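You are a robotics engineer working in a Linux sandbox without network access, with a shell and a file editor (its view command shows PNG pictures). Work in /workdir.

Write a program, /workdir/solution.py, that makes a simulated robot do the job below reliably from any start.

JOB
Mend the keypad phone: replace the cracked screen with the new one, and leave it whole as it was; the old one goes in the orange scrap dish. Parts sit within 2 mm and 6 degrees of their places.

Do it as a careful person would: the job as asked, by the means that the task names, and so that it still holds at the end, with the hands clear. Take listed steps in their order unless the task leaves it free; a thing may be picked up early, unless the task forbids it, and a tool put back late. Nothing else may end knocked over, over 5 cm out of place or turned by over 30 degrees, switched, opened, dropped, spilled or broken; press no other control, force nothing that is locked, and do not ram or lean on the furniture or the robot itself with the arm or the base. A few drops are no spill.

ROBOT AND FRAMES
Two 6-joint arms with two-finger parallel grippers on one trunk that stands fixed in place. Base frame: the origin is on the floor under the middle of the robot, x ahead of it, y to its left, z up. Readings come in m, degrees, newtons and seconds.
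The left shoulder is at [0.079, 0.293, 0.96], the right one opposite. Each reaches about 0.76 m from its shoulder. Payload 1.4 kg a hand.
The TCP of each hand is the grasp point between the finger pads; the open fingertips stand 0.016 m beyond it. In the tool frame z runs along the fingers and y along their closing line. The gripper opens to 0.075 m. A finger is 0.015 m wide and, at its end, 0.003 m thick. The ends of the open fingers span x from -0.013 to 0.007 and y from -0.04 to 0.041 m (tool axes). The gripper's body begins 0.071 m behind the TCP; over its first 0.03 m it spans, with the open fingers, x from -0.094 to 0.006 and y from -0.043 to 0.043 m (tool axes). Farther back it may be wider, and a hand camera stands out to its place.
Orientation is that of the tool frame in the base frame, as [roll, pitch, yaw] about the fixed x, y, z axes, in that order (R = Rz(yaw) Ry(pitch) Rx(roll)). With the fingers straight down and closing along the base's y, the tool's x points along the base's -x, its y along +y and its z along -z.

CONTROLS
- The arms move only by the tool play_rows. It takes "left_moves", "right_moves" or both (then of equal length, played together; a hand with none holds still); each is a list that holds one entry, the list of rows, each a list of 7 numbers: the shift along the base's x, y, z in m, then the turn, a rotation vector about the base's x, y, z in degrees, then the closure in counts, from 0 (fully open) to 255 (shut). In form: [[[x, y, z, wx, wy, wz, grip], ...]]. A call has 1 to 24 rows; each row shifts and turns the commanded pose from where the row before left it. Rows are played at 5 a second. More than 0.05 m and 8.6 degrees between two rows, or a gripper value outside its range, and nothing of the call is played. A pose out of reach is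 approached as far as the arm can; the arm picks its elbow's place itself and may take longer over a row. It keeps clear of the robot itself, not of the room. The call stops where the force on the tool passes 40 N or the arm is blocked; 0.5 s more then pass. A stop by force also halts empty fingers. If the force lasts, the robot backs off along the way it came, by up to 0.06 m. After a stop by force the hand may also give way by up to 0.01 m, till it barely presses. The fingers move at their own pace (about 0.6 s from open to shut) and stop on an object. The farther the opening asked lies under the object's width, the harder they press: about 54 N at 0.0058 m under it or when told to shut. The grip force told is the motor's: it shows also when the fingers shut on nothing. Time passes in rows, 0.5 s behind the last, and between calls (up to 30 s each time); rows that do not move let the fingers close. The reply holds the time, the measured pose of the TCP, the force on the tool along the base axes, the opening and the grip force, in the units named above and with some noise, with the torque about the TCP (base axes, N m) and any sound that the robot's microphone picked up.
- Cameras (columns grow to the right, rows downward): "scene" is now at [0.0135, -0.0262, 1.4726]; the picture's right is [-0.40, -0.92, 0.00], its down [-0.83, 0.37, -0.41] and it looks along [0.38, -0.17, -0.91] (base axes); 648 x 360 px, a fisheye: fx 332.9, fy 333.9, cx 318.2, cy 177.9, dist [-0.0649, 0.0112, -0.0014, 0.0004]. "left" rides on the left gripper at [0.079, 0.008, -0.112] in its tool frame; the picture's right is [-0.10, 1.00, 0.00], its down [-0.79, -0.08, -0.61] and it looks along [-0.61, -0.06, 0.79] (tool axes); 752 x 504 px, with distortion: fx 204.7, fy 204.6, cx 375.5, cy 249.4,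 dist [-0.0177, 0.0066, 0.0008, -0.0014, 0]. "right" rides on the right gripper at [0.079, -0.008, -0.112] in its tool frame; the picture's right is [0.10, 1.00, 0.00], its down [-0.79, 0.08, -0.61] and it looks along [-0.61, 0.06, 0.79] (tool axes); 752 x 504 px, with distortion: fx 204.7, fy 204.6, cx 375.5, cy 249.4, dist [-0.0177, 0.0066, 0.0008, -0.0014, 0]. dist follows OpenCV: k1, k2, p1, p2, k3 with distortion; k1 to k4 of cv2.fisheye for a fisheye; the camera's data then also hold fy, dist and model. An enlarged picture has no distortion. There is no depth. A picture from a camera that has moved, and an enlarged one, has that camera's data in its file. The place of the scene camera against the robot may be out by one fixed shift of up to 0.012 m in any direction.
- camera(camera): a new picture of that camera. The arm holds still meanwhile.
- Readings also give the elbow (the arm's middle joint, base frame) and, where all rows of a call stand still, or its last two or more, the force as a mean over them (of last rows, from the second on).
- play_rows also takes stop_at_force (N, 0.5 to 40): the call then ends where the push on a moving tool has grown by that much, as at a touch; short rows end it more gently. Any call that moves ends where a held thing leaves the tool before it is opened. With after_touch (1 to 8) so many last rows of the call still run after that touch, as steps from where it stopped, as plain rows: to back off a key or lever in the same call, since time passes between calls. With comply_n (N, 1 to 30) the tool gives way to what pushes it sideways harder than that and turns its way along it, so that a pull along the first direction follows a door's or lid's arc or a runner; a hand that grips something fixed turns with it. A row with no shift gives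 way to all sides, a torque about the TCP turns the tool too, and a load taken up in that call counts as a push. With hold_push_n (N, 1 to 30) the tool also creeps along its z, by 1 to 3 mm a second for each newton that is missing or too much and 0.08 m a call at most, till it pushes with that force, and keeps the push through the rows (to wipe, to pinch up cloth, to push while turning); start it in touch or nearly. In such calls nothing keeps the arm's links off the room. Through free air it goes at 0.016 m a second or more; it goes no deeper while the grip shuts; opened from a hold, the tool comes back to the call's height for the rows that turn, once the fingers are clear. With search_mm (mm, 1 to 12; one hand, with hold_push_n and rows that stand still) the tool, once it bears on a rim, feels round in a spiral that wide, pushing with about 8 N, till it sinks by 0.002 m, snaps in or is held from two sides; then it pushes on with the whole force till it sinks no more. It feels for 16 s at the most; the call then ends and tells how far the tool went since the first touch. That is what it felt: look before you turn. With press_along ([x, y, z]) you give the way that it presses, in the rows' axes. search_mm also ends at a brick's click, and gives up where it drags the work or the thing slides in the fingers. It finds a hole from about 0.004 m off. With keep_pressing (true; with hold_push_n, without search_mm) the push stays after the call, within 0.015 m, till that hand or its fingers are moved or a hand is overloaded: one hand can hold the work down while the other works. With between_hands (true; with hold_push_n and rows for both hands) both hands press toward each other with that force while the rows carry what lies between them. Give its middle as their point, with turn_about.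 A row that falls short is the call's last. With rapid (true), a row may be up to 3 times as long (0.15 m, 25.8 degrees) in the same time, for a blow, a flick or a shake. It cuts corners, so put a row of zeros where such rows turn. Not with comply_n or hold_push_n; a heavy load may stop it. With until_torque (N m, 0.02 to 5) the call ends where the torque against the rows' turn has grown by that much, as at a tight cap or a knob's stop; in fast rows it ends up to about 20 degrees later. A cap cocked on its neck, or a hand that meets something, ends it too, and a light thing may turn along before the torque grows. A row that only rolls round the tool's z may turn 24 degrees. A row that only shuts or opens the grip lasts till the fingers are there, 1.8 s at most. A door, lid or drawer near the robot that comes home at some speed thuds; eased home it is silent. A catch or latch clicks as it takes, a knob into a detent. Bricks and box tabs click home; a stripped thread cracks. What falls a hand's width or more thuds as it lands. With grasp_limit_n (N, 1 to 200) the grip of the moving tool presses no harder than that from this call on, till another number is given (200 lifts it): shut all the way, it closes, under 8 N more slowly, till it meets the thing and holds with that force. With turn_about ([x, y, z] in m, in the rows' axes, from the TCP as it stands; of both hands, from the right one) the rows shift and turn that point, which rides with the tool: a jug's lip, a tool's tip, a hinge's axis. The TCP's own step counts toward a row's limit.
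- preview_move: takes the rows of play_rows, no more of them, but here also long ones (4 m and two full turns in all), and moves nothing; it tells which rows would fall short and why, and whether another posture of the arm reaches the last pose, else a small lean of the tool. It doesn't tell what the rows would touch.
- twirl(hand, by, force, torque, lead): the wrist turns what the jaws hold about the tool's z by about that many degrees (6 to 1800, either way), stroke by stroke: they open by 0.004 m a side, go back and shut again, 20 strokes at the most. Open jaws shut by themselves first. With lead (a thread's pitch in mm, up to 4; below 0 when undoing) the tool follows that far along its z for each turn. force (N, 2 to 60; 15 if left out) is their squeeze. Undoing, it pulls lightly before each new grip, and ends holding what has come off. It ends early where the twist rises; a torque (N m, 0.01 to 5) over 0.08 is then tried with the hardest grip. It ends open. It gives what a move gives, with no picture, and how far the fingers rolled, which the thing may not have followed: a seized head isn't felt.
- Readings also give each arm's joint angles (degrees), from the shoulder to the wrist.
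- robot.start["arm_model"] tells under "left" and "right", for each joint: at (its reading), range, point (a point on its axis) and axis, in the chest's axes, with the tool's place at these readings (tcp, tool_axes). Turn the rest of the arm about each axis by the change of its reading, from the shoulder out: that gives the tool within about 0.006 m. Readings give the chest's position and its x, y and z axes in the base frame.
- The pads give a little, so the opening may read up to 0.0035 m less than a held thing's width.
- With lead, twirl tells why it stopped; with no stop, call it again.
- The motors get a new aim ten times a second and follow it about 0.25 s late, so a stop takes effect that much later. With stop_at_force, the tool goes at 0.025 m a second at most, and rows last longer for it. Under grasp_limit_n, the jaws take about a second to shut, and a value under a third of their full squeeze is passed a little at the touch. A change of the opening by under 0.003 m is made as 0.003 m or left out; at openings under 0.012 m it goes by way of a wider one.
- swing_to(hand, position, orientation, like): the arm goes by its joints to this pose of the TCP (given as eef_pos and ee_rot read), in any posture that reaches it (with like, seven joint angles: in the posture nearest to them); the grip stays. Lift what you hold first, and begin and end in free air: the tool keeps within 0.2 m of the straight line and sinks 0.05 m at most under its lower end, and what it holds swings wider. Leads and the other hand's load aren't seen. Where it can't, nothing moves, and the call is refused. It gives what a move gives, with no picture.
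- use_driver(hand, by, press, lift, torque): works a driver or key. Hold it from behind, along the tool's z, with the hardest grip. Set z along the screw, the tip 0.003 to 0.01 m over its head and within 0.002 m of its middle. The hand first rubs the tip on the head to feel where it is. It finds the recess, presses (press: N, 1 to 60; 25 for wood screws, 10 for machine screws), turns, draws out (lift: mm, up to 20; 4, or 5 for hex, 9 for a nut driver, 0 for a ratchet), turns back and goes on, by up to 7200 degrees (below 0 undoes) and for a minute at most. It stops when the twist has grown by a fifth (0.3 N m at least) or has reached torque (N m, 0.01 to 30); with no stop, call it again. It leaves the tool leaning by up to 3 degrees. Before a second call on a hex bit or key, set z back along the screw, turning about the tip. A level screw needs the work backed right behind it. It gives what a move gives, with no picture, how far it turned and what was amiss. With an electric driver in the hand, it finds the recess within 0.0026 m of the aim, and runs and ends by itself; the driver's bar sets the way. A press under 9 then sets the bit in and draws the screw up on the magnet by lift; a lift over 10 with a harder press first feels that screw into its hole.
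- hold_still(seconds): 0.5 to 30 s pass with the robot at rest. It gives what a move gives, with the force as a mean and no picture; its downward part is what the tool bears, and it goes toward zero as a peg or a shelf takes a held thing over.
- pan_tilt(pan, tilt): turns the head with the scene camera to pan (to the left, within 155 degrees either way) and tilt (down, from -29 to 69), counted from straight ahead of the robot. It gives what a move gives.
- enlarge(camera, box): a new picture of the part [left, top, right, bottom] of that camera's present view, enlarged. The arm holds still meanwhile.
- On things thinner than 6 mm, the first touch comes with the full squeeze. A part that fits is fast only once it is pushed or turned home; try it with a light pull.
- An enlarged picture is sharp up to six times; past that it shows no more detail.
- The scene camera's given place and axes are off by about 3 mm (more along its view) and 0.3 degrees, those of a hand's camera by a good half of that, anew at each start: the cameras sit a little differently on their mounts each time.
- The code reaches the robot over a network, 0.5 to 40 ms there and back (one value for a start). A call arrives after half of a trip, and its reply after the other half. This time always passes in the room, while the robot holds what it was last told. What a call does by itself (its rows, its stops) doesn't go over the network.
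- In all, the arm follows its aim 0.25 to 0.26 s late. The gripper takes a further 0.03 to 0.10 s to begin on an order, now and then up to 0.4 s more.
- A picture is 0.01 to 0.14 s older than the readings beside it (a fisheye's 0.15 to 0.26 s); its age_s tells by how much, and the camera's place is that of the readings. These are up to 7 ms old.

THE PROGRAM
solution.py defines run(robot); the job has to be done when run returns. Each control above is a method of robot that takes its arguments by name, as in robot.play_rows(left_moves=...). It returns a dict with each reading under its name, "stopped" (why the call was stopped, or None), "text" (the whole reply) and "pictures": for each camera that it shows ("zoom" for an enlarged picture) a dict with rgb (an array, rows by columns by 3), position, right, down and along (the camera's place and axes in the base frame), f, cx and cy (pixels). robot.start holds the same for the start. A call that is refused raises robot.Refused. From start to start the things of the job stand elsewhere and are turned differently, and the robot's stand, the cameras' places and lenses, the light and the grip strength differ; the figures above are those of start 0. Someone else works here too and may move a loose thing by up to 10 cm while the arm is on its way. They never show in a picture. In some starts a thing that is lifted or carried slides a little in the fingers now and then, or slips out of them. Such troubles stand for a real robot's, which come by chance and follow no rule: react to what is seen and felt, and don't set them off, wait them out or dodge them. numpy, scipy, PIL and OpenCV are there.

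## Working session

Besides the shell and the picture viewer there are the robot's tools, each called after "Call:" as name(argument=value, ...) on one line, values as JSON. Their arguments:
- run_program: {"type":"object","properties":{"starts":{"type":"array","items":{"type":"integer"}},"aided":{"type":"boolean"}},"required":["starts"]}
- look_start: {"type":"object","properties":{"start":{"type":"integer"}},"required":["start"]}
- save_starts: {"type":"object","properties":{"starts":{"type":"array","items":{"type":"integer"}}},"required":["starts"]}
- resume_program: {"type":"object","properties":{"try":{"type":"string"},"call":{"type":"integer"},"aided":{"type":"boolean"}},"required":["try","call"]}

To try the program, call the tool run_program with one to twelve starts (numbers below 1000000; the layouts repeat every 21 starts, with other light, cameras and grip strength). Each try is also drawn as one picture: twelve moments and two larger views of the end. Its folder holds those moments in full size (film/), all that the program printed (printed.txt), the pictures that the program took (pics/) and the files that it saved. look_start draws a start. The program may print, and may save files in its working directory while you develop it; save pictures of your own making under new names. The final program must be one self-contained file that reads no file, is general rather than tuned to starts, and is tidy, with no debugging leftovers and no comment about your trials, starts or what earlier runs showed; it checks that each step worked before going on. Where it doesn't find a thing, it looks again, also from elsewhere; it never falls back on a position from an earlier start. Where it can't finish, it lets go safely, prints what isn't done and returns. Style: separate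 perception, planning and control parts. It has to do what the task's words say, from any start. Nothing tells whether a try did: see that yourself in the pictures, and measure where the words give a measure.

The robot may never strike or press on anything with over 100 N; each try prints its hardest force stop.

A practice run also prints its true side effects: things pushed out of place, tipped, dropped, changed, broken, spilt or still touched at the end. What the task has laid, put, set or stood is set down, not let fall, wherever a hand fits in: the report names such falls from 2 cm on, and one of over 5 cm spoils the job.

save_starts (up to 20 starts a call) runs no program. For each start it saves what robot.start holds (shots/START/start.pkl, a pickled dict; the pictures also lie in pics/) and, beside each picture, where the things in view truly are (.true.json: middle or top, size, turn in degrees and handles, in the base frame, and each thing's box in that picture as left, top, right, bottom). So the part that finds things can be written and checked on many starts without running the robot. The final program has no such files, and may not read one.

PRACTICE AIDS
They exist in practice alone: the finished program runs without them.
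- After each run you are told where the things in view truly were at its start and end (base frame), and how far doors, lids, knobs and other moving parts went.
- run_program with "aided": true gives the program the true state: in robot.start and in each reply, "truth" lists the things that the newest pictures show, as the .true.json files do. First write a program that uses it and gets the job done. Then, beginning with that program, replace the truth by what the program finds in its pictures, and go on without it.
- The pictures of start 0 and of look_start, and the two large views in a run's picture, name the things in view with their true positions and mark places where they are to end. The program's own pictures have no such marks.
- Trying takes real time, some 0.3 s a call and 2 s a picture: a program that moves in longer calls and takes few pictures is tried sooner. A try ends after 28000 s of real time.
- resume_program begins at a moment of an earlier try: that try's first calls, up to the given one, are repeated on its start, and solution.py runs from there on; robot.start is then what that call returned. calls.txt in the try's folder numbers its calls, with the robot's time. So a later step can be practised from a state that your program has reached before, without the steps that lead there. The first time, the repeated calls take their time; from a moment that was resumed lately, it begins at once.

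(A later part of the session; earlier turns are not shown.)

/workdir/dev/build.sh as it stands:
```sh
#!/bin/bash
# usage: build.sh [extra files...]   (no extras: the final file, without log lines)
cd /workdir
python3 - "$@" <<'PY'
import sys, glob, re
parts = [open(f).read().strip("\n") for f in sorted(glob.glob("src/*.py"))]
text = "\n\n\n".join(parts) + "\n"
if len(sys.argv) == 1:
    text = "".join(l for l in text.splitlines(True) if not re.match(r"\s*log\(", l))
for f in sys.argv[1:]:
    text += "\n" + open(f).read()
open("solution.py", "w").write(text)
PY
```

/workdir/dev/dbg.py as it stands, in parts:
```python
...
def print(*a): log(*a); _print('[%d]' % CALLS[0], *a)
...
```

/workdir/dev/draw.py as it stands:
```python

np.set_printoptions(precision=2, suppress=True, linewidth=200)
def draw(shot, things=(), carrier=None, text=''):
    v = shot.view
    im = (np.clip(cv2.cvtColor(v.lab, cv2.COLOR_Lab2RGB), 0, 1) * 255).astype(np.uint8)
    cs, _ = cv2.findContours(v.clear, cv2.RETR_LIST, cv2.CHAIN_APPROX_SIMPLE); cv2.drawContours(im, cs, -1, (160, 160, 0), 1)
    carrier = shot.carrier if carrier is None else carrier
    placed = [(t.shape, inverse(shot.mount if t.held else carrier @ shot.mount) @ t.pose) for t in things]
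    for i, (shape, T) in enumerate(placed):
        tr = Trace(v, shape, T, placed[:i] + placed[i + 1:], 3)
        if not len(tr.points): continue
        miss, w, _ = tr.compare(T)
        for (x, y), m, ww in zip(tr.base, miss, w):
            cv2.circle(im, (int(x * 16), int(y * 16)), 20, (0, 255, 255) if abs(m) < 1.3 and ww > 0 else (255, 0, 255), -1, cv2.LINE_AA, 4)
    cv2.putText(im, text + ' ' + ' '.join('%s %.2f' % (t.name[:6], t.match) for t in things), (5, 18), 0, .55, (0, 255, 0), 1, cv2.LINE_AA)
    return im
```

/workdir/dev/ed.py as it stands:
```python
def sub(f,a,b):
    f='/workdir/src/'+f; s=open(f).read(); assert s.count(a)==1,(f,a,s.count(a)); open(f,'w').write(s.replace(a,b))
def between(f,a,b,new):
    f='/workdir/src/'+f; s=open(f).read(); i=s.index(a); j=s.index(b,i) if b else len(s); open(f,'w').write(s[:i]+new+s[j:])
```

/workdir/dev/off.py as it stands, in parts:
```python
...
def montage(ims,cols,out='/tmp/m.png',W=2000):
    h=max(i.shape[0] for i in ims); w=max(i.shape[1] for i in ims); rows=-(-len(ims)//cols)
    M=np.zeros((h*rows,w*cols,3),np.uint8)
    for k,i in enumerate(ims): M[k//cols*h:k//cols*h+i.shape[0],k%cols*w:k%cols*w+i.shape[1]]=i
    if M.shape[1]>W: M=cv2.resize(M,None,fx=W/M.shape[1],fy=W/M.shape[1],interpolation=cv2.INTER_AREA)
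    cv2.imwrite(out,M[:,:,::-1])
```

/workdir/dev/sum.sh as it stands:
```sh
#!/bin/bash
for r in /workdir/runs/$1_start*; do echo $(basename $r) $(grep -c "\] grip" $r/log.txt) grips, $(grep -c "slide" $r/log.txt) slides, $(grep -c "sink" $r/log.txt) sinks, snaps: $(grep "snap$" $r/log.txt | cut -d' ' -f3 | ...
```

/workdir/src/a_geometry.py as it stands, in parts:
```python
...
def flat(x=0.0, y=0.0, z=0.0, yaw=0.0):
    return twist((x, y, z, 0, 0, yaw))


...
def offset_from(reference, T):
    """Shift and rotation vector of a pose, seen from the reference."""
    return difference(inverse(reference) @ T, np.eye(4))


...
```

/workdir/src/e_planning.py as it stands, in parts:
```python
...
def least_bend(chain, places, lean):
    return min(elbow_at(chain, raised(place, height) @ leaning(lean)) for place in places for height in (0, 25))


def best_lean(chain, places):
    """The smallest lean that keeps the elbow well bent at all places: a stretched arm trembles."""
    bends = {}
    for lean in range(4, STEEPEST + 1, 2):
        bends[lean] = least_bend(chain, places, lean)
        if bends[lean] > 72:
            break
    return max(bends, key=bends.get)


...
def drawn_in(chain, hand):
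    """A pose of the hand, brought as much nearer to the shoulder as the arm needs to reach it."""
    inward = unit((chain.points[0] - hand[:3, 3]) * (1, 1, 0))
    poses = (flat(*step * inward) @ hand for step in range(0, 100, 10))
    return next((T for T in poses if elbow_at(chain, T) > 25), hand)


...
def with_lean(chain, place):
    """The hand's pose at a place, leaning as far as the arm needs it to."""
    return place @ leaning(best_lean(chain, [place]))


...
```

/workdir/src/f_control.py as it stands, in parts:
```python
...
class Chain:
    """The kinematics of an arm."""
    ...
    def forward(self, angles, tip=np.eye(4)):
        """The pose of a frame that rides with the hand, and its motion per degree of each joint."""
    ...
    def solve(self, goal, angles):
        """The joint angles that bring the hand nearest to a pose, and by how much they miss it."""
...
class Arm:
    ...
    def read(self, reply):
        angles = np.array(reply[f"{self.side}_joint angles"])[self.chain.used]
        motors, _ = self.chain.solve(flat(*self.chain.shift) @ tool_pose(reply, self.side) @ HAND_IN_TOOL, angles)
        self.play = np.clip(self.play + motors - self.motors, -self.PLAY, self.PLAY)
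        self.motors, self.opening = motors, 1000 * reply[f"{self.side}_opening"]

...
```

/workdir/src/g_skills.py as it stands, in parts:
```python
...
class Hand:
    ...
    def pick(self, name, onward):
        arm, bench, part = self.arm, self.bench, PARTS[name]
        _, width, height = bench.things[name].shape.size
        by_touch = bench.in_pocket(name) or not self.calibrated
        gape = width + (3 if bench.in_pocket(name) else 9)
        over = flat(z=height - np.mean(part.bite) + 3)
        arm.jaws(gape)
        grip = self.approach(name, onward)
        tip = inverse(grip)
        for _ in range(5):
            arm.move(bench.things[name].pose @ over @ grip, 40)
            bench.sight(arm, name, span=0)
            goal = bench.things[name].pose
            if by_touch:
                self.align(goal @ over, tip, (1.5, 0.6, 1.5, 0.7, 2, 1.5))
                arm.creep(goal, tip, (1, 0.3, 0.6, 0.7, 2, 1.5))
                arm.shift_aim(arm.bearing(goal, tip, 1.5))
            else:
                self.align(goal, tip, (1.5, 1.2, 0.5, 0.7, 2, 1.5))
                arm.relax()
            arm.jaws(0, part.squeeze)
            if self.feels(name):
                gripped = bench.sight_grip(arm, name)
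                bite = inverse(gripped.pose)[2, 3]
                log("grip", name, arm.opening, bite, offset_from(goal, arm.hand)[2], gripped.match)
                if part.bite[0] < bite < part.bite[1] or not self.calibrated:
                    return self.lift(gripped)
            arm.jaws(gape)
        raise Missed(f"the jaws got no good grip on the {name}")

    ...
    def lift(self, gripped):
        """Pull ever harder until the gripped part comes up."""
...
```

Call:
run_program(starts=[104,105,106,107,108,109,110,111,112,113,114,115])

```text
start 104: the program ran to its end; ended at 343 s after 227 calls; force stops 0; side effects: none; picture: runs/068_start104/film.png
truly, at the start (base frame, m): new screen middle [0.442, 0.085, 0.766], turned -96.0 degrees; keypad middle [0.388, 0.0, 0.786], turned -90.0 degrees; front cover middle [0.415, 0.0, 0.784], turned -90.0 degrees; cracked screen middle [0.442, 0.0, 0.783], turned -90.0 degrees; orange scrap dish top [0.431, -0.174, 0.754], turned -99.0 degrees; screen rest middle [0.387, 0.124, 0.757], turned -96.0 degrees; scrap dish middle [0.431, -0.174, 0.76], turned -99.0 degrees; kitchen scale tare button middle [0.534, 0.065, 0.769], slid to -0.0 (shut 0.0, open 0.002); kitchen scale middle [0.62, 0.12, 0.759], turned -90.0 degrees; precision screwdriver middle [0.641, -0.317, 0.758], turned -57.0 degrees
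truly, at the end (base frame, m): new screen middle [0.442, 0.0, 0.783], turned -90.0 degrees; keypad middle [0.388, 0.0, 0.786], turned -90.0 degrees; screen frame middle [0.415, 0.0, 0.783], turned -90.0 degrees; front cover middle [0.415, 0.0, 0.784], turned -90.0 degrees; cracked screen middle [0.43, -0.173, 0.756], turned -84.0 degrees; orange scrap dish top [0.43, -0.174, 0.754], turned -99.0 degrees; scrap dish middle [0.43, -0.174, 0.76], turned -99.0 degrees; screen rest middle [0.387, 0.124, 0.757], turned -96.0 degrees
truly, parts that move: kitchen scale tare button slides from 0 (shut) to 2 (open) mm: -0 at the start, -0 to -0 on the way, -0 at the end; tweezer leg turns from 0 (shut) to 3 (open) degrees: -0 at the start, -0 to -0 on the way, -0 at the end
[227] The phone is mended.

start 105: the program ran to its end; ended at 334 s after 225 calls; force stops 0; side effects: none; picture: runs/068_start105/film.png
truly, at the start (base frame, m): new screen middle [0.539, 0.177, 0.766], turned -92.0 degrees; keypad middle [0.488, 0.1, 0.786], turned -90.0 degrees; front cover middle [0.515, 0.1, 0.784], turned -90.0 degrees; cracked screen middle [0.542, 0.1, 0.783], turned -90.0 degrees; orange scrap dish top [0.515, -0.026, 0.754], turned -92.0 degrees; screen rest middle [0.483, 0.213, 0.757], turned -92.0 degrees; scrap dish middle [0.515, -0.026, 0.76], turned -92.0 degrees; kitchen scale tare button middle [0.634, 0.165, 0.769], slid to -0.0 (shut 0.0, open 0.002); kitchen scale middle [0.72, 0.22, 0.759], turned -90.0 degrees
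truly, at the end (base frame, m): new screen middle [0.542, 0.1, 0.783], turned -90.0 degrees; keypad middle [0.488, 0.1, 0.786], turned -90.0 degrees; screen frame middle [0.515, 0.1, 0.783], turned -90.0 degrees; front cover middle [0.515, 0.1, 0.784], turned -90.0 degrees; cracked screen middle [0.516, -0.027, 0.756], turned -107.0 degrees; orange scrap dish top [0.515, -0.026, 0.754], turned -92.0 degrees; screen rest middle [0.483, 0.213, 0.757], turned -92.0 degrees
truly, parts that move: kitchen scale tare button slides from 0 (shut) to 2 (open) mm: -0 at the start, -0 to -0 on the way, -0 at the end; tweezer leg turns from 0 (shut) to 3 (open) degrees: -0 at the start, -0 to -0 on the way, -0 at the end
[225] The phone is mended.

start 106: the program ran to its end; ended at 300 s after 201 calls; force stops 0; side effects: none; picture: runs/068_start106/film.png
truly, at the start (base frame, m): new screen middle [0.445, 0.225, 0.766], turned -76.0 degrees; keypad middle [0.388, 0.1, 0.786], turned -90.0 degrees; front cover middle [0.415, 0.1, 0.784], turned -90.0 degrees; cracked screen middle [0.442, 0.1, 0.783], turned -90.0 degrees; orange scrap dish top [0.376, 0.002, 0.754], turned -88.0 degrees; screen rest middle [0.38, 0.244, 0.757], turned -76.0 degrees; scrap dish middle [0.376, 0.002, 0.76], turned -88.0 degrees; kitchen scale tare button middle [0.534, 0.165, 0.769], slid to -0.0 (shut 0.0, open 0.002); kitchen scale middle [0.62, 0.22, 0.759], turned -90.0 degrees
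truly, at the end (base frame, m): new screen middle [0.442, 0.1, 0.783], turned -90.0 degrees; keypad middle [0.388, 0.1, 0.786], turned -90.0 degrees; screen frame middle [0.415, 0.1, 0.783], turned -90.0 degrees; front cover middle [0.415, 0.1, 0.784], turned -90.0 degrees; cracked screen middle [0.375, 0.002, 0.756], turned -103.0 degrees; orange scrap dish top [0.376, 0.002, 0.754], turned -88.0 degrees; screen rest middle [0.38, 0.244, 0.757], turned -76.0 degrees; kitchen scale tare button middle [0.534, 0.165, 0.769], slid to -0.0 (shut 0.0, open 0.002); scrap dish middle [0.376, 0.002, 0.76], turned -88.0 degrees
truly, parts that move: kitchen scale tare button slides from 0 (shut) to 2 (open) mm: -0 at the start, -0 to -0 on the way, -0 at the end; tweezer leg turns from 0 (shut) to 3 (open) degrees: -0 at the start, -0 to -0 on the way, -0 at the end
[201] The phone is mended.

start 107: the program ran to its end; ended at 355 s after 232 calls; force stops 0; side effects: none; picture: runs/068_start107/film.png
truly, at the start (base frame, m): new screen middle [0.446, 0.132, 0.766], turned -86.0 degrees; keypad middle [0.388, 0.0, 0.786], turned -90.0 degrees; front cover middle [0.415, 0.0, 0.784], turned -90.0 degrees; cracked screen middle [0.442, 0.0, 0.783], turned -90.0 degrees; orange scrap dish top [0.334, -0.184, 0.754], turned -124.0 degrees; scrap dish middle [0.334, -0.184, 0.76], turned -124.0 degrees; screen rest middle [0.386, 0.162, 0.757], turned -86.0 degrees; kitchen scale tare button middle [0.534, 0.065, 0.769], slid to -0.0 (shut 0.0, open 0.002); kitchen scale middle [0.62, 0.12, 0.759], turned -90.0 degrees
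truly, at the end (base frame, m): new screen middle [0.442, 0.0, 0.783], turned -90.0 degrees; keypad middle [0.388, 0.0, 0.786], turned -90.0 degrees; screen frame middle [0.415, 0.0, 0.783], turned -90.0 degrees; front cover middle [0.415, 0.0, 0.784], turned -90.0 degrees; cracked screen middle [0.336, -0.184, 0.756], turned -139.0 degrees; orange scrap dish top [0.334, -0.185, 0.754], turned -124.0 degrees; scrap dish middle [0.334, -0.185, 0.76], turned -124.0 degrees; screen rest middle [0.386, 0.162, 0.757], turned -86.0 degrees
truly, parts that move: kitchen scale tare button slides from 0 (shut) to 2 (open) mm: -0 at the start, -0 to -0 on the way, -0 at the end; tweezer leg turns from 0 (shut) to 3 (open) degrees: -0 at the start, -0 to -0 on the way, -0 at the end
[232] The phone is mended.

start 108: the program ran to its end; ended at 320 s after 217 calls; force stops 0; side effects: none; picture: runs/068_start108/film.png
truly, at the start (base frame, m): new screen middle [0.504, 0.27, 0.766], turned -89.0 degrees; keypad middle [0.438, 0.15, 0.786], turned -90.0 degrees; front cover middle [0.465, 0.15, 0.784], turned -90.0 degrees; cracked screen middle [0.492, 0.15, 0.783], turned -90.0 degrees; orange scrap dish top [0.458, 0.046, 0.754], turned -86.0 degrees; screen rest middle [0.445, 0.303, 0.757], turned -89.0 degrees; scrap dish middle [0.458, 0.046, 0.76], turned -86.0 degrees; kitchen scale tare button middle [0.584, 0.215, 0.769], slid to -0.0 (shut 0.0, open 0.002); kitchen scale middle [0.67, 0.27, 0.759], turned -90.0 degrees
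truly, at the end (base frame, m): new screen middle [0.492, 0.15, 0.783], turned -90.0 degrees; keypad middle [0.438, 0.15, 0.786], turned -90.0 degrees; screen frame middle [0.465, 0.15, 0.783], turned -90.0 degrees; front cover middle [0.465, 0.15, 0.784], turned -90.0 degrees; cracked screen middle [0.458, 0.047, 0.756], turned -101.0 degrees; orange scrap dish top [0.458, 0.046, 0.754], turned -86.0 degrees; screen rest middle [0.445, 0.303, 0.757], turned -89.0 degrees; kitchen scale tare button middle [0.584, 0.215, 0.769], slid to -0.0 (shut 0.0, open 0.002)
truly, parts that move: kitchen scale tare button slides from 0 (shut) to 2 (open) mm: -0 at the start, -0 to -0 on the way, -0 at the end; tweezer leg turns from 0 (shut) to 3 (open) degrees: -0 at the start, -0 to -0 on the way, -0 at the end
[217] The phone is mended.

start 109: the program ran to its end; ended at 303 s after 200 calls; force stops 0; side effects: none; picture: runs/068_start109/film.png
truly, at the start (base frame, m): new screen middle [0.55, 0.28, 0.766], turned -89.0 degrees; keypad middle [0.488, 0.15, 0.786], turned -90.0 degrees; front cover middle [0.515, 0.15, 0.784], turned -90.0 degrees; cracked screen middle [0.542, 0.15, 0.783], turned -90.0 degrees; orange scrap dish top [0.544, 0.027, 0.754], turned -61.0 degrees; screen rest middle [0.491, 0.313, 0.757], turned -89.0 degrees; scrap dish middle [0.544, 0.027, 0.76], turned -61.0 degrees; kitchen scale tare button middle [0.634, 0.215, 0.769], slid to -0.0 (shut 0.0, open 0.002)
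truly, at the end (base frame, m): new screen middle [0.542, 0.15, 0.783], turned -90.0 degrees; keypad middle [0.488, 0.15, 0.786], turned -90.0 degrees; screen frame middle [0.515, 0.15, 0.783], turned -90.0 degrees; front cover middle [0.515, 0.15, 0.784], turned -90.0 degrees; cracked screen middle [0.545, 0.026, 0.756], turned -136.0 degrees; orange scrap dish top [0.544, 0.027, 0.754], turned -61.0 degrees; screen rest middle [0.491, 0.313, 0.757], turned -89.0 degrees
truly, parts that move: kitchen scale tare button slides from 0 (shut) to 2 (open) mm: -0 at the start, -0 to -0 on the way, -0 at the end; tweezer leg turns from 0 (shut) to 3 (open) degrees: -0 at the start, -0 to -0 on the way, -0 at the end
[200] The phone is mended.

start 110: the program ran to its end; ended at 346 s after 224 calls; force stops 0; side effects: none; picture: runs/068_start110/film.png
truly, at the start (base frame, m): new screen middle [0.521, 0.183, 0.766], turned -91.0 degrees; keypad middle [0.488, 0.05, 0.786], turned -90.0 degrees; front cover middle [0.515, 0.05, 0.784], turned -90.0 degrees; cracked screen middle [0.542, 0.05, 0.783], turned -90.0 degrees; orange scrap dish top [0.466, -0.103, 0.754], turned -69.0 degrees; screen rest middle [0.464, 0.218, 0.757], turned -91.0 degrees; scrap dish middle [0.466, -0.103, 0.76], turned -69.0 degrees; kitchen scale tare button middle [0.634, 0.115, 0.769], slid to -0.0 (shut 0.0, open 0.002)
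truly, at the end (base frame, m): new screen middle [0.542, 0.05, 0.783], turned -90.0 degrees; keypad middle [0.488, 0.05, 0.786], turned -90.0 degrees; screen frame middle [0.515, 0.05, 0.783], turned -90.0 degrees; front cover middle [0.515, 0.05, 0.784], turned -90.0 degrees; cracked screen middle [0.468, -0.104, 0.756], turned -144.0 degrees; orange scrap dish top [0.467, -0.103, 0.754], turned -69.0 degrees; screen rest middle [0.464, 0.218, 0.757], turned -91.0 degrees; scrap dish middle [0.467, -0.103, 0.76], turned -69.0 degrees
truly, parts that move: kitchen scale tare button slides from 0 (shut) to 2 (open) mm: -0 at the start, -0 to -0 on the way, -0 at the end
[224] The phone is mended.

start 111: the program ran to its end; ended at 311 s after 209 calls; force stops 0; side effects: none; picture: runs/068_start111/film.png
truly, at the start (base frame, m): new screen middle [0.524, 0.233, 0.766], turned -95.0 degrees; keypad middle [0.488, 0.15, 0.786], turned -90.0 degrees; front cover middle [0.515, 0.15, 0.784], turned -90.0 degrees; cracked screen middle [0.542, 0.15, 0.783], turned -90.0 degrees; orange scrap dish top [0.496, -0.05, 0.754], turned -54.0 degrees; screen rest middle [0.469, 0.272, 0.757], turned -95.0 degrees; scrap dish middle [0.496, -0.05, 0.76], turned -54.0 degrees; kitchen scale tare button middle [0.634, 0.215, 0.769], slid to -0.0 (shut 0.0, open 0.002); kitchen scale middle [0.72, 0.27, 0.759], turned -90.0 degrees
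truly, at the end (base frame, m): new screen middle [0.542, 0.15, 0.783], turned -89.0 degrees; keypad middle [0.488, 0.15, 0.786], turned -90.0 degrees; screen frame middle [0.515, 0.15, 0.783], turned -90.0 degrees; front cover middle [0.515, 0.15, 0.784], turned -90.0 degrees; cracked screen middle [0.497, -0.051, 0.756], turned -129.0 degrees; orange scrap dish top [0.496, -0.05, 0.754], turned -54.0 degrees; screen rest middle [0.469, 0.272, 0.757], turned -95.0 degrees; scrap dish middle [0.496, -0.05, 0.76], turned -54.0 degrees
truly, parts that move: kitchen scale tare button slides from 0 (shut) to 2 (open) mm: -0 at the start, -0 to -0 on the way, -0 at the end; tweezer leg turns from 0 (shut) to 3 (open) degrees: -0 at the start, -0 to -0 on the way, -0 at the end
[209] The phone is mended.

start 112: the program ran to its end; ended at 334 s after 211 calls; force stops 0; side effects: none; picture: runs/068_start112/film.png
truly, at the start (base frame, m): new screen middle [0.576, 0.24, 0.766], turned -103.0 degrees; keypad middle [0.538, 0.15, 0.786], turned -90.0 degrees; front cover middle [0.565, 0.15, 0.784], turned -90.0 degrees; cracked screen middle [0.592, 0.15, 0.783], turned -90.0 degrees; orange scrap dish top [0.467, 0.035, 0.754], turned -87.0 degrees; screen rest middle [0.527, 0.286, 0.757], turned -103.0 degrees; scrap dish middle [0.467, 0.035, 0.76], turned -87.0 degrees; kitchen scale tare button middle [0.684, 0.215, 0.769], slid to -0.0 (shut 0.0, open 0.002)
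truly, at the end (base frame, m): new screen middle [0.592, 0.15, 0.783], turned -90.0 degrees; keypad middle [0.538, 0.15, 0.786], turned -90.0 degrees; screen frame middle [0.565, 0.15, 0.783], turned -90.0 degrees; front cover middle [0.565, 0.15, 0.784], turned -90.0 degrees; cracked screen middle [0.466, 0.037, 0.756], turned -103.0 degrees; orange scrap dish top [0.467, 0.035, 0.754], turned -87.0 degrees; screen rest middle [0.527, 0.286, 0.757], turned -103.0 degrees
truly, parts that move: kitchen scale tare button slides from 0 (shut) to 2 (open) mm: -0 at the start, -0 to -0 on the way, -0 at the end; tweezer leg turns from 0 (shut) to 3 (open) degrees: -0 at the start, -0 to -0 on the way, -0 at the end
[211] The phone is mended.

start 113: the program ran to its end; ended at 406 s after 279 calls; force stops 0; side effects: none; picture: runs/068_start113/film.png
truly, at the start (base frame, m): new screen middle [0.439, 0.196, 0.766], turned -99.0 degrees; keypad middle [0.388, 0.1, 0.786], turned -90.0 degrees; front cover middle [0.415, 0.1, 0.784], turned -90.0 degrees; cracked screen middle [0.442, 0.1, 0.783], turned -90.0 degrees; orange scrap dish top [0.34, -0.001, 0.754], turned -105.0 degrees; screen rest middle [0.387, 0.239, 0.757], turned -99.0 degrees; scrap dish middle [0.34, -0.001, 0.76], turned -105.0 degrees; kitchen scale tare button middle [0.534, 0.165, 0.769], slid to -0.0 (shut 0.0, open 0.002); kitchen scale middle [0.62, 0.22, 0.759], turned -90.0 degrees
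truly, at the end (base frame, m): new screen middle [0.442, 0.1, 0.783], turned -90.0 degrees; keypad middle [0.388, 0.1, 0.786], turned -90.0 degrees; screen frame middle [0.415, 0.1, 0.783], turned -90.0 degrees; front cover middle [0.415, 0.1, 0.784], turned -90.0 degrees; cracked screen middle [0.34, -0.002, 0.756], turned -120.0 degrees; orange scrap dish top [0.34, -0.001, 0.754], turned -105.0 degrees; screen rest middle [0.387, 0.239, 0.757], turned -99.0 degrees; scrap dish middle [0.34, -0.001, 0.76], turned -105.0 degrees; kitchen scale tare button middle [0.534, 0.165, 0.769], slid to -0.0 (shut 0.0, open 0.002)
truly, parts that move: kitchen scale tare button slides from 0 (shut) to 2 (open) mm: -0 at the start, -0 to -0 on the way, -0 at the end; tweezer leg turns from 0 (shut) to 3 (open) degrees: -0 at the start, -0 to -0 on the way, -0 at the end
[126] Trouble: stopped in row 5 (left hand): the held thing left the tool; the commanded pose is now the measured one.
[174] Trouble: the jaws got no good grip on the new screen.
[279] The phone is mended.

start 114: the program ran to its end; ended at 404 s after 268 calls; force stops 0; side effects: none; picture: runs/068_start114/film.png
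truly, at the start (base frame, m): new screen middle [0.553, 0.159, 0.766], turned -92.0 degrees; keypad middle [0.488, 0.05, 0.786], turned -90.0 degrees; front cover middle [0.515, 0.05, 0.784], turned -90.0 degrees; cracked screen middle [0.542, 0.05, 0.783], turned -90.0 degrees; orange scrap dish top [0.56, -0.084, 0.754], turned -87.0 degrees; screen rest middle [0.496, 0.195, 0.757], turned -92.0 degrees; scrap dish middle [0.56, -0.084, 0.76], turned -87.0 degrees; kitchen scale tare button middle [0.634, 0.115, 0.769], slid to -0.0 (shut 0.0, open 0.002)
truly, at the end (base frame, m): new screen middle [0.542, 0.05, 0.783], turned -90.0 degrees; keypad middle [0.488, 0.05, 0.786], turned -90.0 degrees; screen frame middle [0.515, 0.05, 0.783], turned -90.0 degrees; front cover middle [0.515, 0.05, 0.784], turned -90.0 degrees; cracked screen middle [0.555, -0.087, 0.756], turned -71.0 degrees; orange scrap dish top [0.56, -0.084, 0.754], turned -87.0 degrees; screen rest middle [0.496, 0.195, 0.757], turned -92.0 degrees
truly, parts that move: kitchen scale tare button slides from 0 (shut) to 2 (open) mm: -0 at the start, -0 to -0 on the way, -0 at the end; tweezer leg turns from 0 (shut) to 3 (open) degrees: -0 at the start, -0 to -0 on the way, -0 at the end
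[223] Trouble: the cover is not where it was expected.
[227] Trouble: out of reach.
[268] The phone is mended.

start 115: the program ran to its end; ended at 374 s after 251 calls; force stops 0; side effects: none; picture: runs/068_start115/film.png
truly, at the start (base frame, m): new screen middle [0.481, 0.078, 0.766], turned -99.0 degrees; keypad middle [0.438, 0.0, 0.786], turned -90.0 degrees; front cover middle [0.465, 0.0, 0.784], turned -90.0 degrees; cracked screen middle [0.492, 0.0, 0.783], turned -90.0 degrees; orange scrap dish top [0.502, -0.107, 0.754], turned -118.0 degrees; screen rest middle [0.429, 0.12, 0.757], turned -99.0 degrees; scrap dish middle [0.502, -0.107, 0.76], turned -118.0 degrees; kitchen scale tare button middle [0.584, 0.065, 0.769], slid to -0.0 (shut 0.0, open 0.002)
truly, at the end (base frame, m): new screen middle [0.492, 0.0, 0.783], turned -90.0 degrees; keypad middle [0.439, 0.0, 0.786], turned -90.0 degrees; screen frame middle [0.465, 0.0, 0.783], turned -90.0 degrees; front cover middle [0.465, 0.0, 0.784], turned -90.0 degrees; cracked screen middle [0.501, -0.108, 0.756], turned -43.0 degrees; orange scrap dish top [0.502, -0.107, 0.754], turned -118.0 degrees; screen rest middle [0.429, 0.12, 0.757], turned -99.0 degrees; scrap dish middle [0.502, -0.107, 0.76], turned -118.0 degrees
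truly, parts that move: kitchen scale tare button slides from 0 (shut) to 2 (open) mm: -0 at the start, -0 to -0 on the way, -0 at the end; tweezer leg turns from 0 (shut) to 3 (open) degrees: -0 at the start, -0 to -0 on the way, -0 at the end
[251] The phone is mended.
```

```bash
cd /workdir; dev/sum.sh 068; sed -n '/put in the new/,/press the frame/p' runs/068_start113/log.txt | grep -v "end \(left\|right\)" | cut -c1-170; echo; sed -n '/press the cover/,$p' runs/068_start114/log.txt | grep -v "end \(left\|right\)" | cut -c1-170 | head -20
```

```text
068_start104 7 grips, 2 slides, 2 sinks, snaps: 14 17 presses 2 [227] cpu 24.4
068_start105 7 grips, 2 slides, 2 sinks, snaps: 10 17 presses 2 [225] cpu 21.55
068_start106 6 grips, 1 slides, 3 sinks, snaps: 14 14 presses 2 [201] cpu 17.42
068_start107 6 grips, 1 slides, 6 sinks, snaps: 14 17 presses 2 [232] cpu 22.76
068_start108 7 grips, 2 slides, 2 sinks, snaps: 14 20 presses 2 [217] cpu 17.54
068_start109 6 grips, 3 slides, 2 sinks, snaps: 14 17 presses 2 [200] cpu 17.98
068_start110 7 grips, 2 slides, 2 sinks, snaps: 14 17 presses 2 [224] cpu 20.45
068_start111 6 grips, 1 slides, 3 sinks, snaps: 14 17 presses 2 [209] cpu 20.23
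068_start112 6 grips, 1 slides, 2 sinks, snaps: 14 17 presses 2 [211] cpu 21.96
068_start113 13 grips, 1 slides, 2 sinks, snaps: 17 20 presses 2 [279] cpu 28.62
068_start114 10 grips, 1 slides, 2 sinks, snaps: 14 17 presses 2 [268] cpu 30.29
068_start115 8 grips, 2 slides, 3 sinks, snaps: 14 17 presses 2 [251] cpu 24.81
[102] == put in the new screen None
[113] grip new screen 33.1 2.99 3.18 0.97
[120] grip new screen 33.1 2.46 2.27 0.97
[126] Trouble: stopped in row 5 (left hand): the held thing left the tool; the commanded pose is now the measured one.
[134] sides [[0, 0], [3, 3], [3, 503], [503, 503]]
[134] found new screen 0.96 [29.27  1.69 32.73 -0.04  0.54 -1.55] [44. 34.  4.] 14
[134] == put in the new screen None
[144] grip new screen 33.1 -0.07 -0.03 0.95
[151] grip new screen 33.1 -0.07 -0.77 0.95
[158] grip new screen 33.1 -0.1 -1.26 0.91
[165] grip new screen 33.1 -0.75 -1.46 0.93
[173] grip new screen 33.4 -1.36 -2.25 0.92
[174] Trouble: the jaws got no good grip on the new screen.
[176] == put in the new screen 263.8
[186] grip new screen 33.1 2.06 3.32 0.93
[192]   seen [-1.51 -0.97  0.74 -0.01 -0.04 -0.17] [-3.62  1.97 -3.33] 0.94
[194]   seen [-0.03 -0.84 -0.12 -0.41 -0.55 -0.2 ] [-3.65  1.93 -2.92] 0.91
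[196]   seen [-0.37  0.14 -0.09 -0.25 -1.37 -0.08] [-3.68  1.65 -1.9 ] 0.88
[200] slide 2
[201]   seen [-0.32 -0.31 -0.18  1.35 -2.75  0.08] [-3.5   1.75 -4.12] 0.96
[206] seated new screen 0.98 [-0.27 -0.17  0.22  0.04 -0.23  0.17]
[206] == press the frame back on None

[218] == press the cover back on None
[223] Trouble: the cover is not where it was expected.
[227] Trouble: out of reach.
[228] == press the cover back on 346.9
[239] grip cover 46.7 7.07 7.18 0.89
[246] grip cover 47.0 3.81 3.44 0.88
[253]   seen [ 0.49 -0.38  1.46 -0.08 -0.01  0.14] [ -4.44   3.94 -30.53] 0.92
[254] sink
[255]   seen [ 0.4  -0.26  1.19  0.1   0.69  0.08] [ -4.3    3.89 -30.56] 0.95
[256] press 0.7 [ 0.41 -0.21  0.97 -0.13  0.26  0.02] 
[257] press 4 [ 0.62  0.36  0.29  0.08 -0.01  0.11] 
[258] press 10 [ 0.1   0.86 -1.2   0.18 -0.02 -0.06] 
[259] press 14 [-0.14  1.19 -2.08  0.11 -0.21 -0.04] 
[260] press 17 [-1.3   1.47 -3.71  0.28  0.09 -0.04] snap
[265] seated cover 0.97 [-0.03 -0.02  0.06  0.03 -0.04 -0.08]
[265] == see the keypad in its place None
[268] The phone is mended.
[268] cpu 30.29
```

```bash
cd /workdir; sed -n '/press the cover/,$p' runs/068_start114/log.txt | head -24 | cut -c1-150; python3 - <<'EOF'
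exec(open('dev/off.py').read())
fs=[f for f in sorted(glob.glob('runs/068_start114/v*.jpg')) if 220<=int(f[-7:-4])<=236]
print(fs)
montage([np.array(Image.open(f)) for f in fs][:6],3)
EOF
```

```text
[218] == press the cover back on None
[220]   end left 10.91 0.27
[221]   end left 123.21 1.2
[222]   end left 32.74 2.25
[223] Trouble: the cover is not where it was expected.
[225]   end left 23.85 1.76
[226]   end left 45.94 1.64
[227] Trouble: out of reach.
[228] == press the cover back on 346.9
[230]   end left 90.93 1.21
[231]   end left 35.4 2.23
[233]   end left 19.04 2.38
[235]   end left 9.03 1.22
[236]   end left 1.24 0.84
[239] grip cover 46.7 7.07 7.18 0.89
[241]   end left 6.59 2.48
[243]   end left 9.88 1.24
[246] grip cover 47.0 3.81 3.44 0.88
[249]   end left 35.38 2.27
[250]   end left 195.86 2.35
[252]   end left 14.6 1.55
[253]   seen [ 0.49 -0.38  1.46 -0.08 -0.01  0.14] [ -4.44   3.94 -30.53] 0.92
[254] sink
[255]   seen [ 0.4  -0.26  1.19  0.1   0.69  0.08] [ -4.3    3.89 -30.56] 0.95
['runs/068_start114/v223.jpg', 'runs/068_start114/v227.jpg', 'runs/068_start114/v232.jpg', 'runs/068_start114/v234.jpg']
```

View /tmp/m.png

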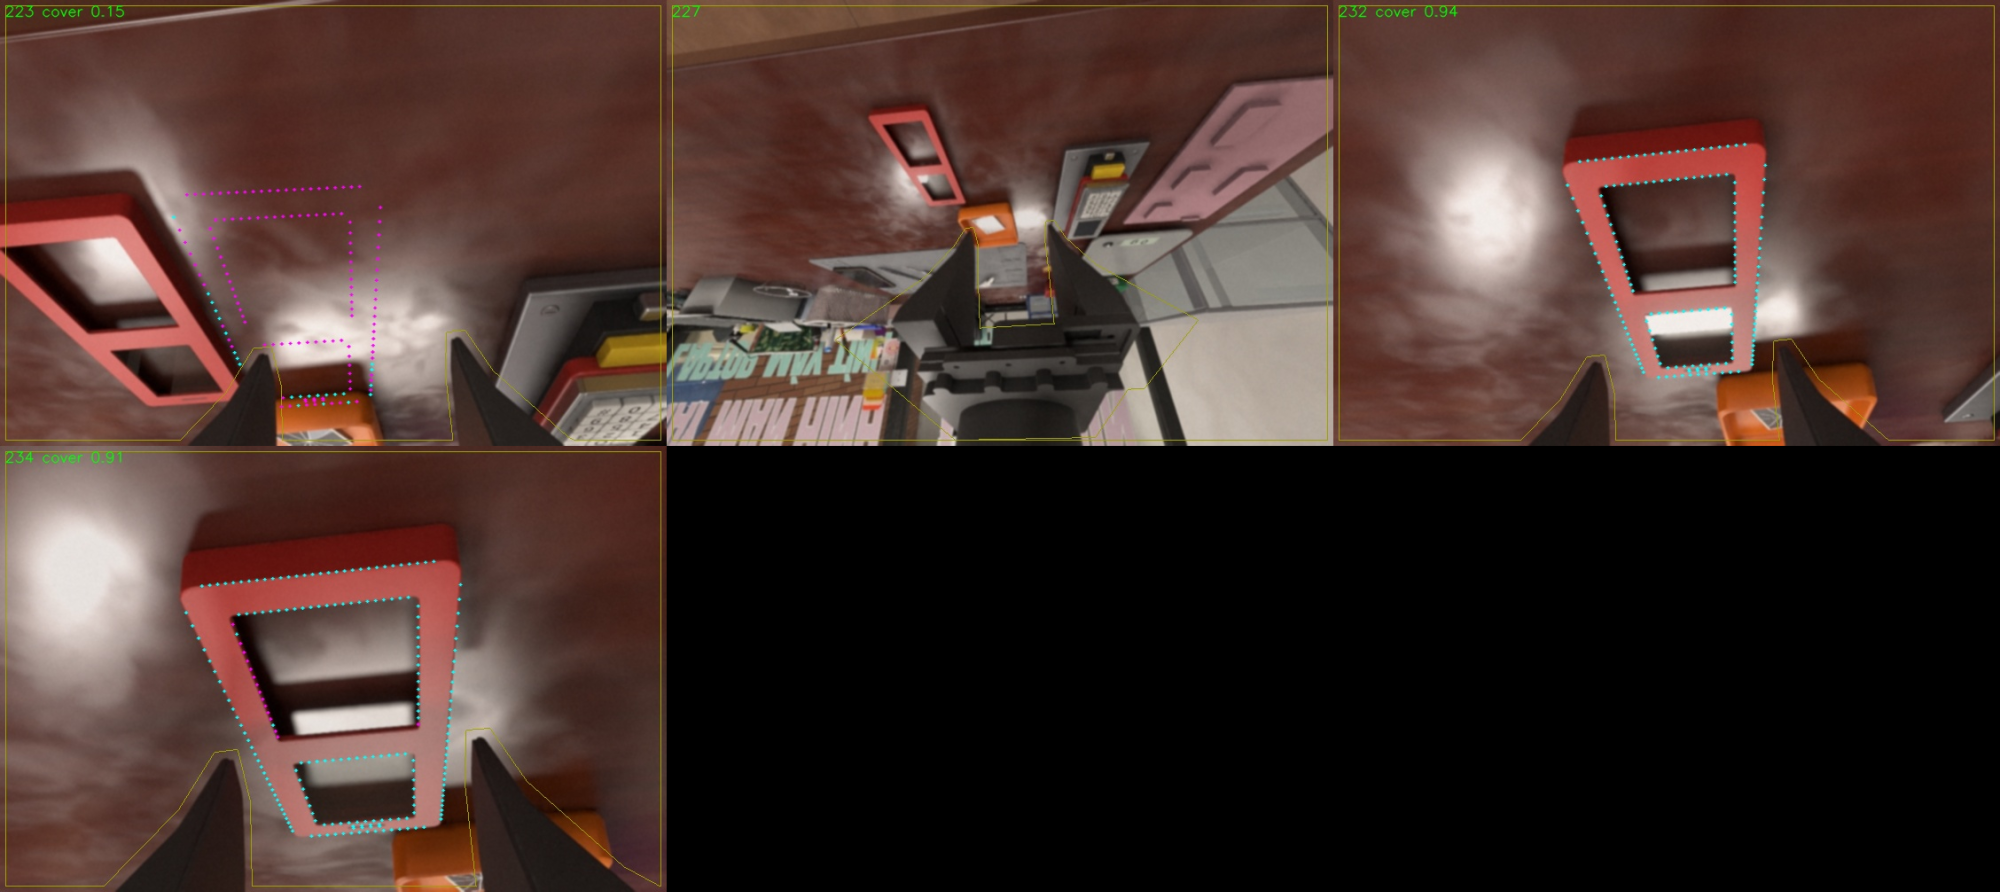

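```bash
cd /workdir; cat > dev/t41.py <<'EOF'
exec(open('/workdir/dev/off.py').read())
import base64,zlib
d=pickle.loads(zlib.decompress(base64.b64decode(open('runs/068_start114/state228.txt').read())))
ch=Chain.__new__(Chain); ch.__dict__.update(d['hands'][0]['chain'])
P=d['bench']['things']['cover'][0]; vise=d['bench']['rest']['vise']
print(offset_from(np.eye(4),P), offset_from(np.eye(4),vise), ch.low, ch.high)
for h in (100,60,30):
    pl=flat(*P[:2,3],vise[2,3]+h)
    print(h,[round(least_bend(ch,[pl],l)) for l in range(4,31,2)], best_lean(ch,[pl]))
    T=drawn_in(ch,with_lean(ch,pl)); print(offset_from(np.eye(4),T), ch.solve(T,ch.zero))
print([round(least_bend(ch,[P],l)) for l in range(4,31,2)])
a=d['hands'][0]['arm']; print(a['motors'], offset_from(np.eye(4),ch.forward(a['motors']+a['offset'])[0]))
EOF
python3 dev/t41.py; sed -n 224,229p runs/068_start114/calls.txt
```

```text
[ 438.38 -124.59  752.82   -1.15   -0.29   -0.71] [506.98  54.64 752.54   0.     0.     0.11] [-148.  -88.    2.  -88.    2. -118.] [173. 118. 175.  88. 178. 118.]
100 [0, 0, 0, 0, 0, 0, 0, 0, 0, 0, 0, 0, 0, 0] 4
[ 438.38 -124.59  852.54    0.     -4.      0.  ] (array([45.38, 98.04,  6.79, 88.  , 92.81, 45.79]), np.float64(142.88941101901082))
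60 [0, 0, 0, 0, 0, 0, 0, 0, 0, 0, 0, 0, 0, 0] 4
[385.16 -64.86 812.54   0.    -4.     0.  ] (array([44.99, 69.98, 28.52, 78.65, 92.83, 44.92]), np.float64(0.0023610102905952117))
30 [0, 0, 0, 0, 0, 0, 0, 0, 0, 0, 0, 0, 0, 29] 30
[ 438.38 -124.59  782.54    0.    -30.      0.  ] (array([ 51.76,  71.04,  34.8 ,  54.49, 113.12,  47.71]), np.float64(0.004447542737743708))
[0, 0, 0, 0, 0, 0, 0, 0, 0, 0, 0, 27, 35, 41]
[ 46.31  44.78  68.58  47.5  108.69  43.54] [419.95 -41.63 853.1   -0.08 -27.92   0.59]
224 339.2 s play_rows
225 340.9 s play_rows
226 342.8 s play_rows
227 342.8 s enlarge
228 346.9 s play_rows
229 347.9 s play_rows
```

```bash
cd /workdir; python3 - <<'EOF'
exec(open('/workdir/dev/ed.py').read())
sub('e_planning.py','''    return max(bends, key=bends.get)''','''    return max(reversed(bends), key=bends.get)''')
sub('g_skills.py','''                    return self.lift(gripped)
''','''                    return self.lift(gripped)
                by_touch = by_touch and bite > part.bite[0]
''')
EOF
python3 dev/t41.py | head -4; dev/build.sh dev/draw.py dev/dbg.py
```

```text
[ 438.38 -124.59  752.82   -1.15   -0.29   -0.71] [506.98  54.64 752.54   0.     0.     0.11] [-148.  -88.    2.  -88.    2. -118.] [173. 118. 175.  88. 178. 118.]
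100 [0, 0, 0, 0, 0, 0, 0, 0, 0, 0, 0, 0, 0, 0] 30
[ 431.73 -117.12  852.54    0.    -30.      0.  ] (array([ 51.83,  67.32,  26.19,  66.84, 113.15,  47.77]), np.float64(0.0024597603113328285))
60 [0, 0, 0, 0, 0, 0, 0, 0, 0, 0, 0, 0, 0, 0] 30
```

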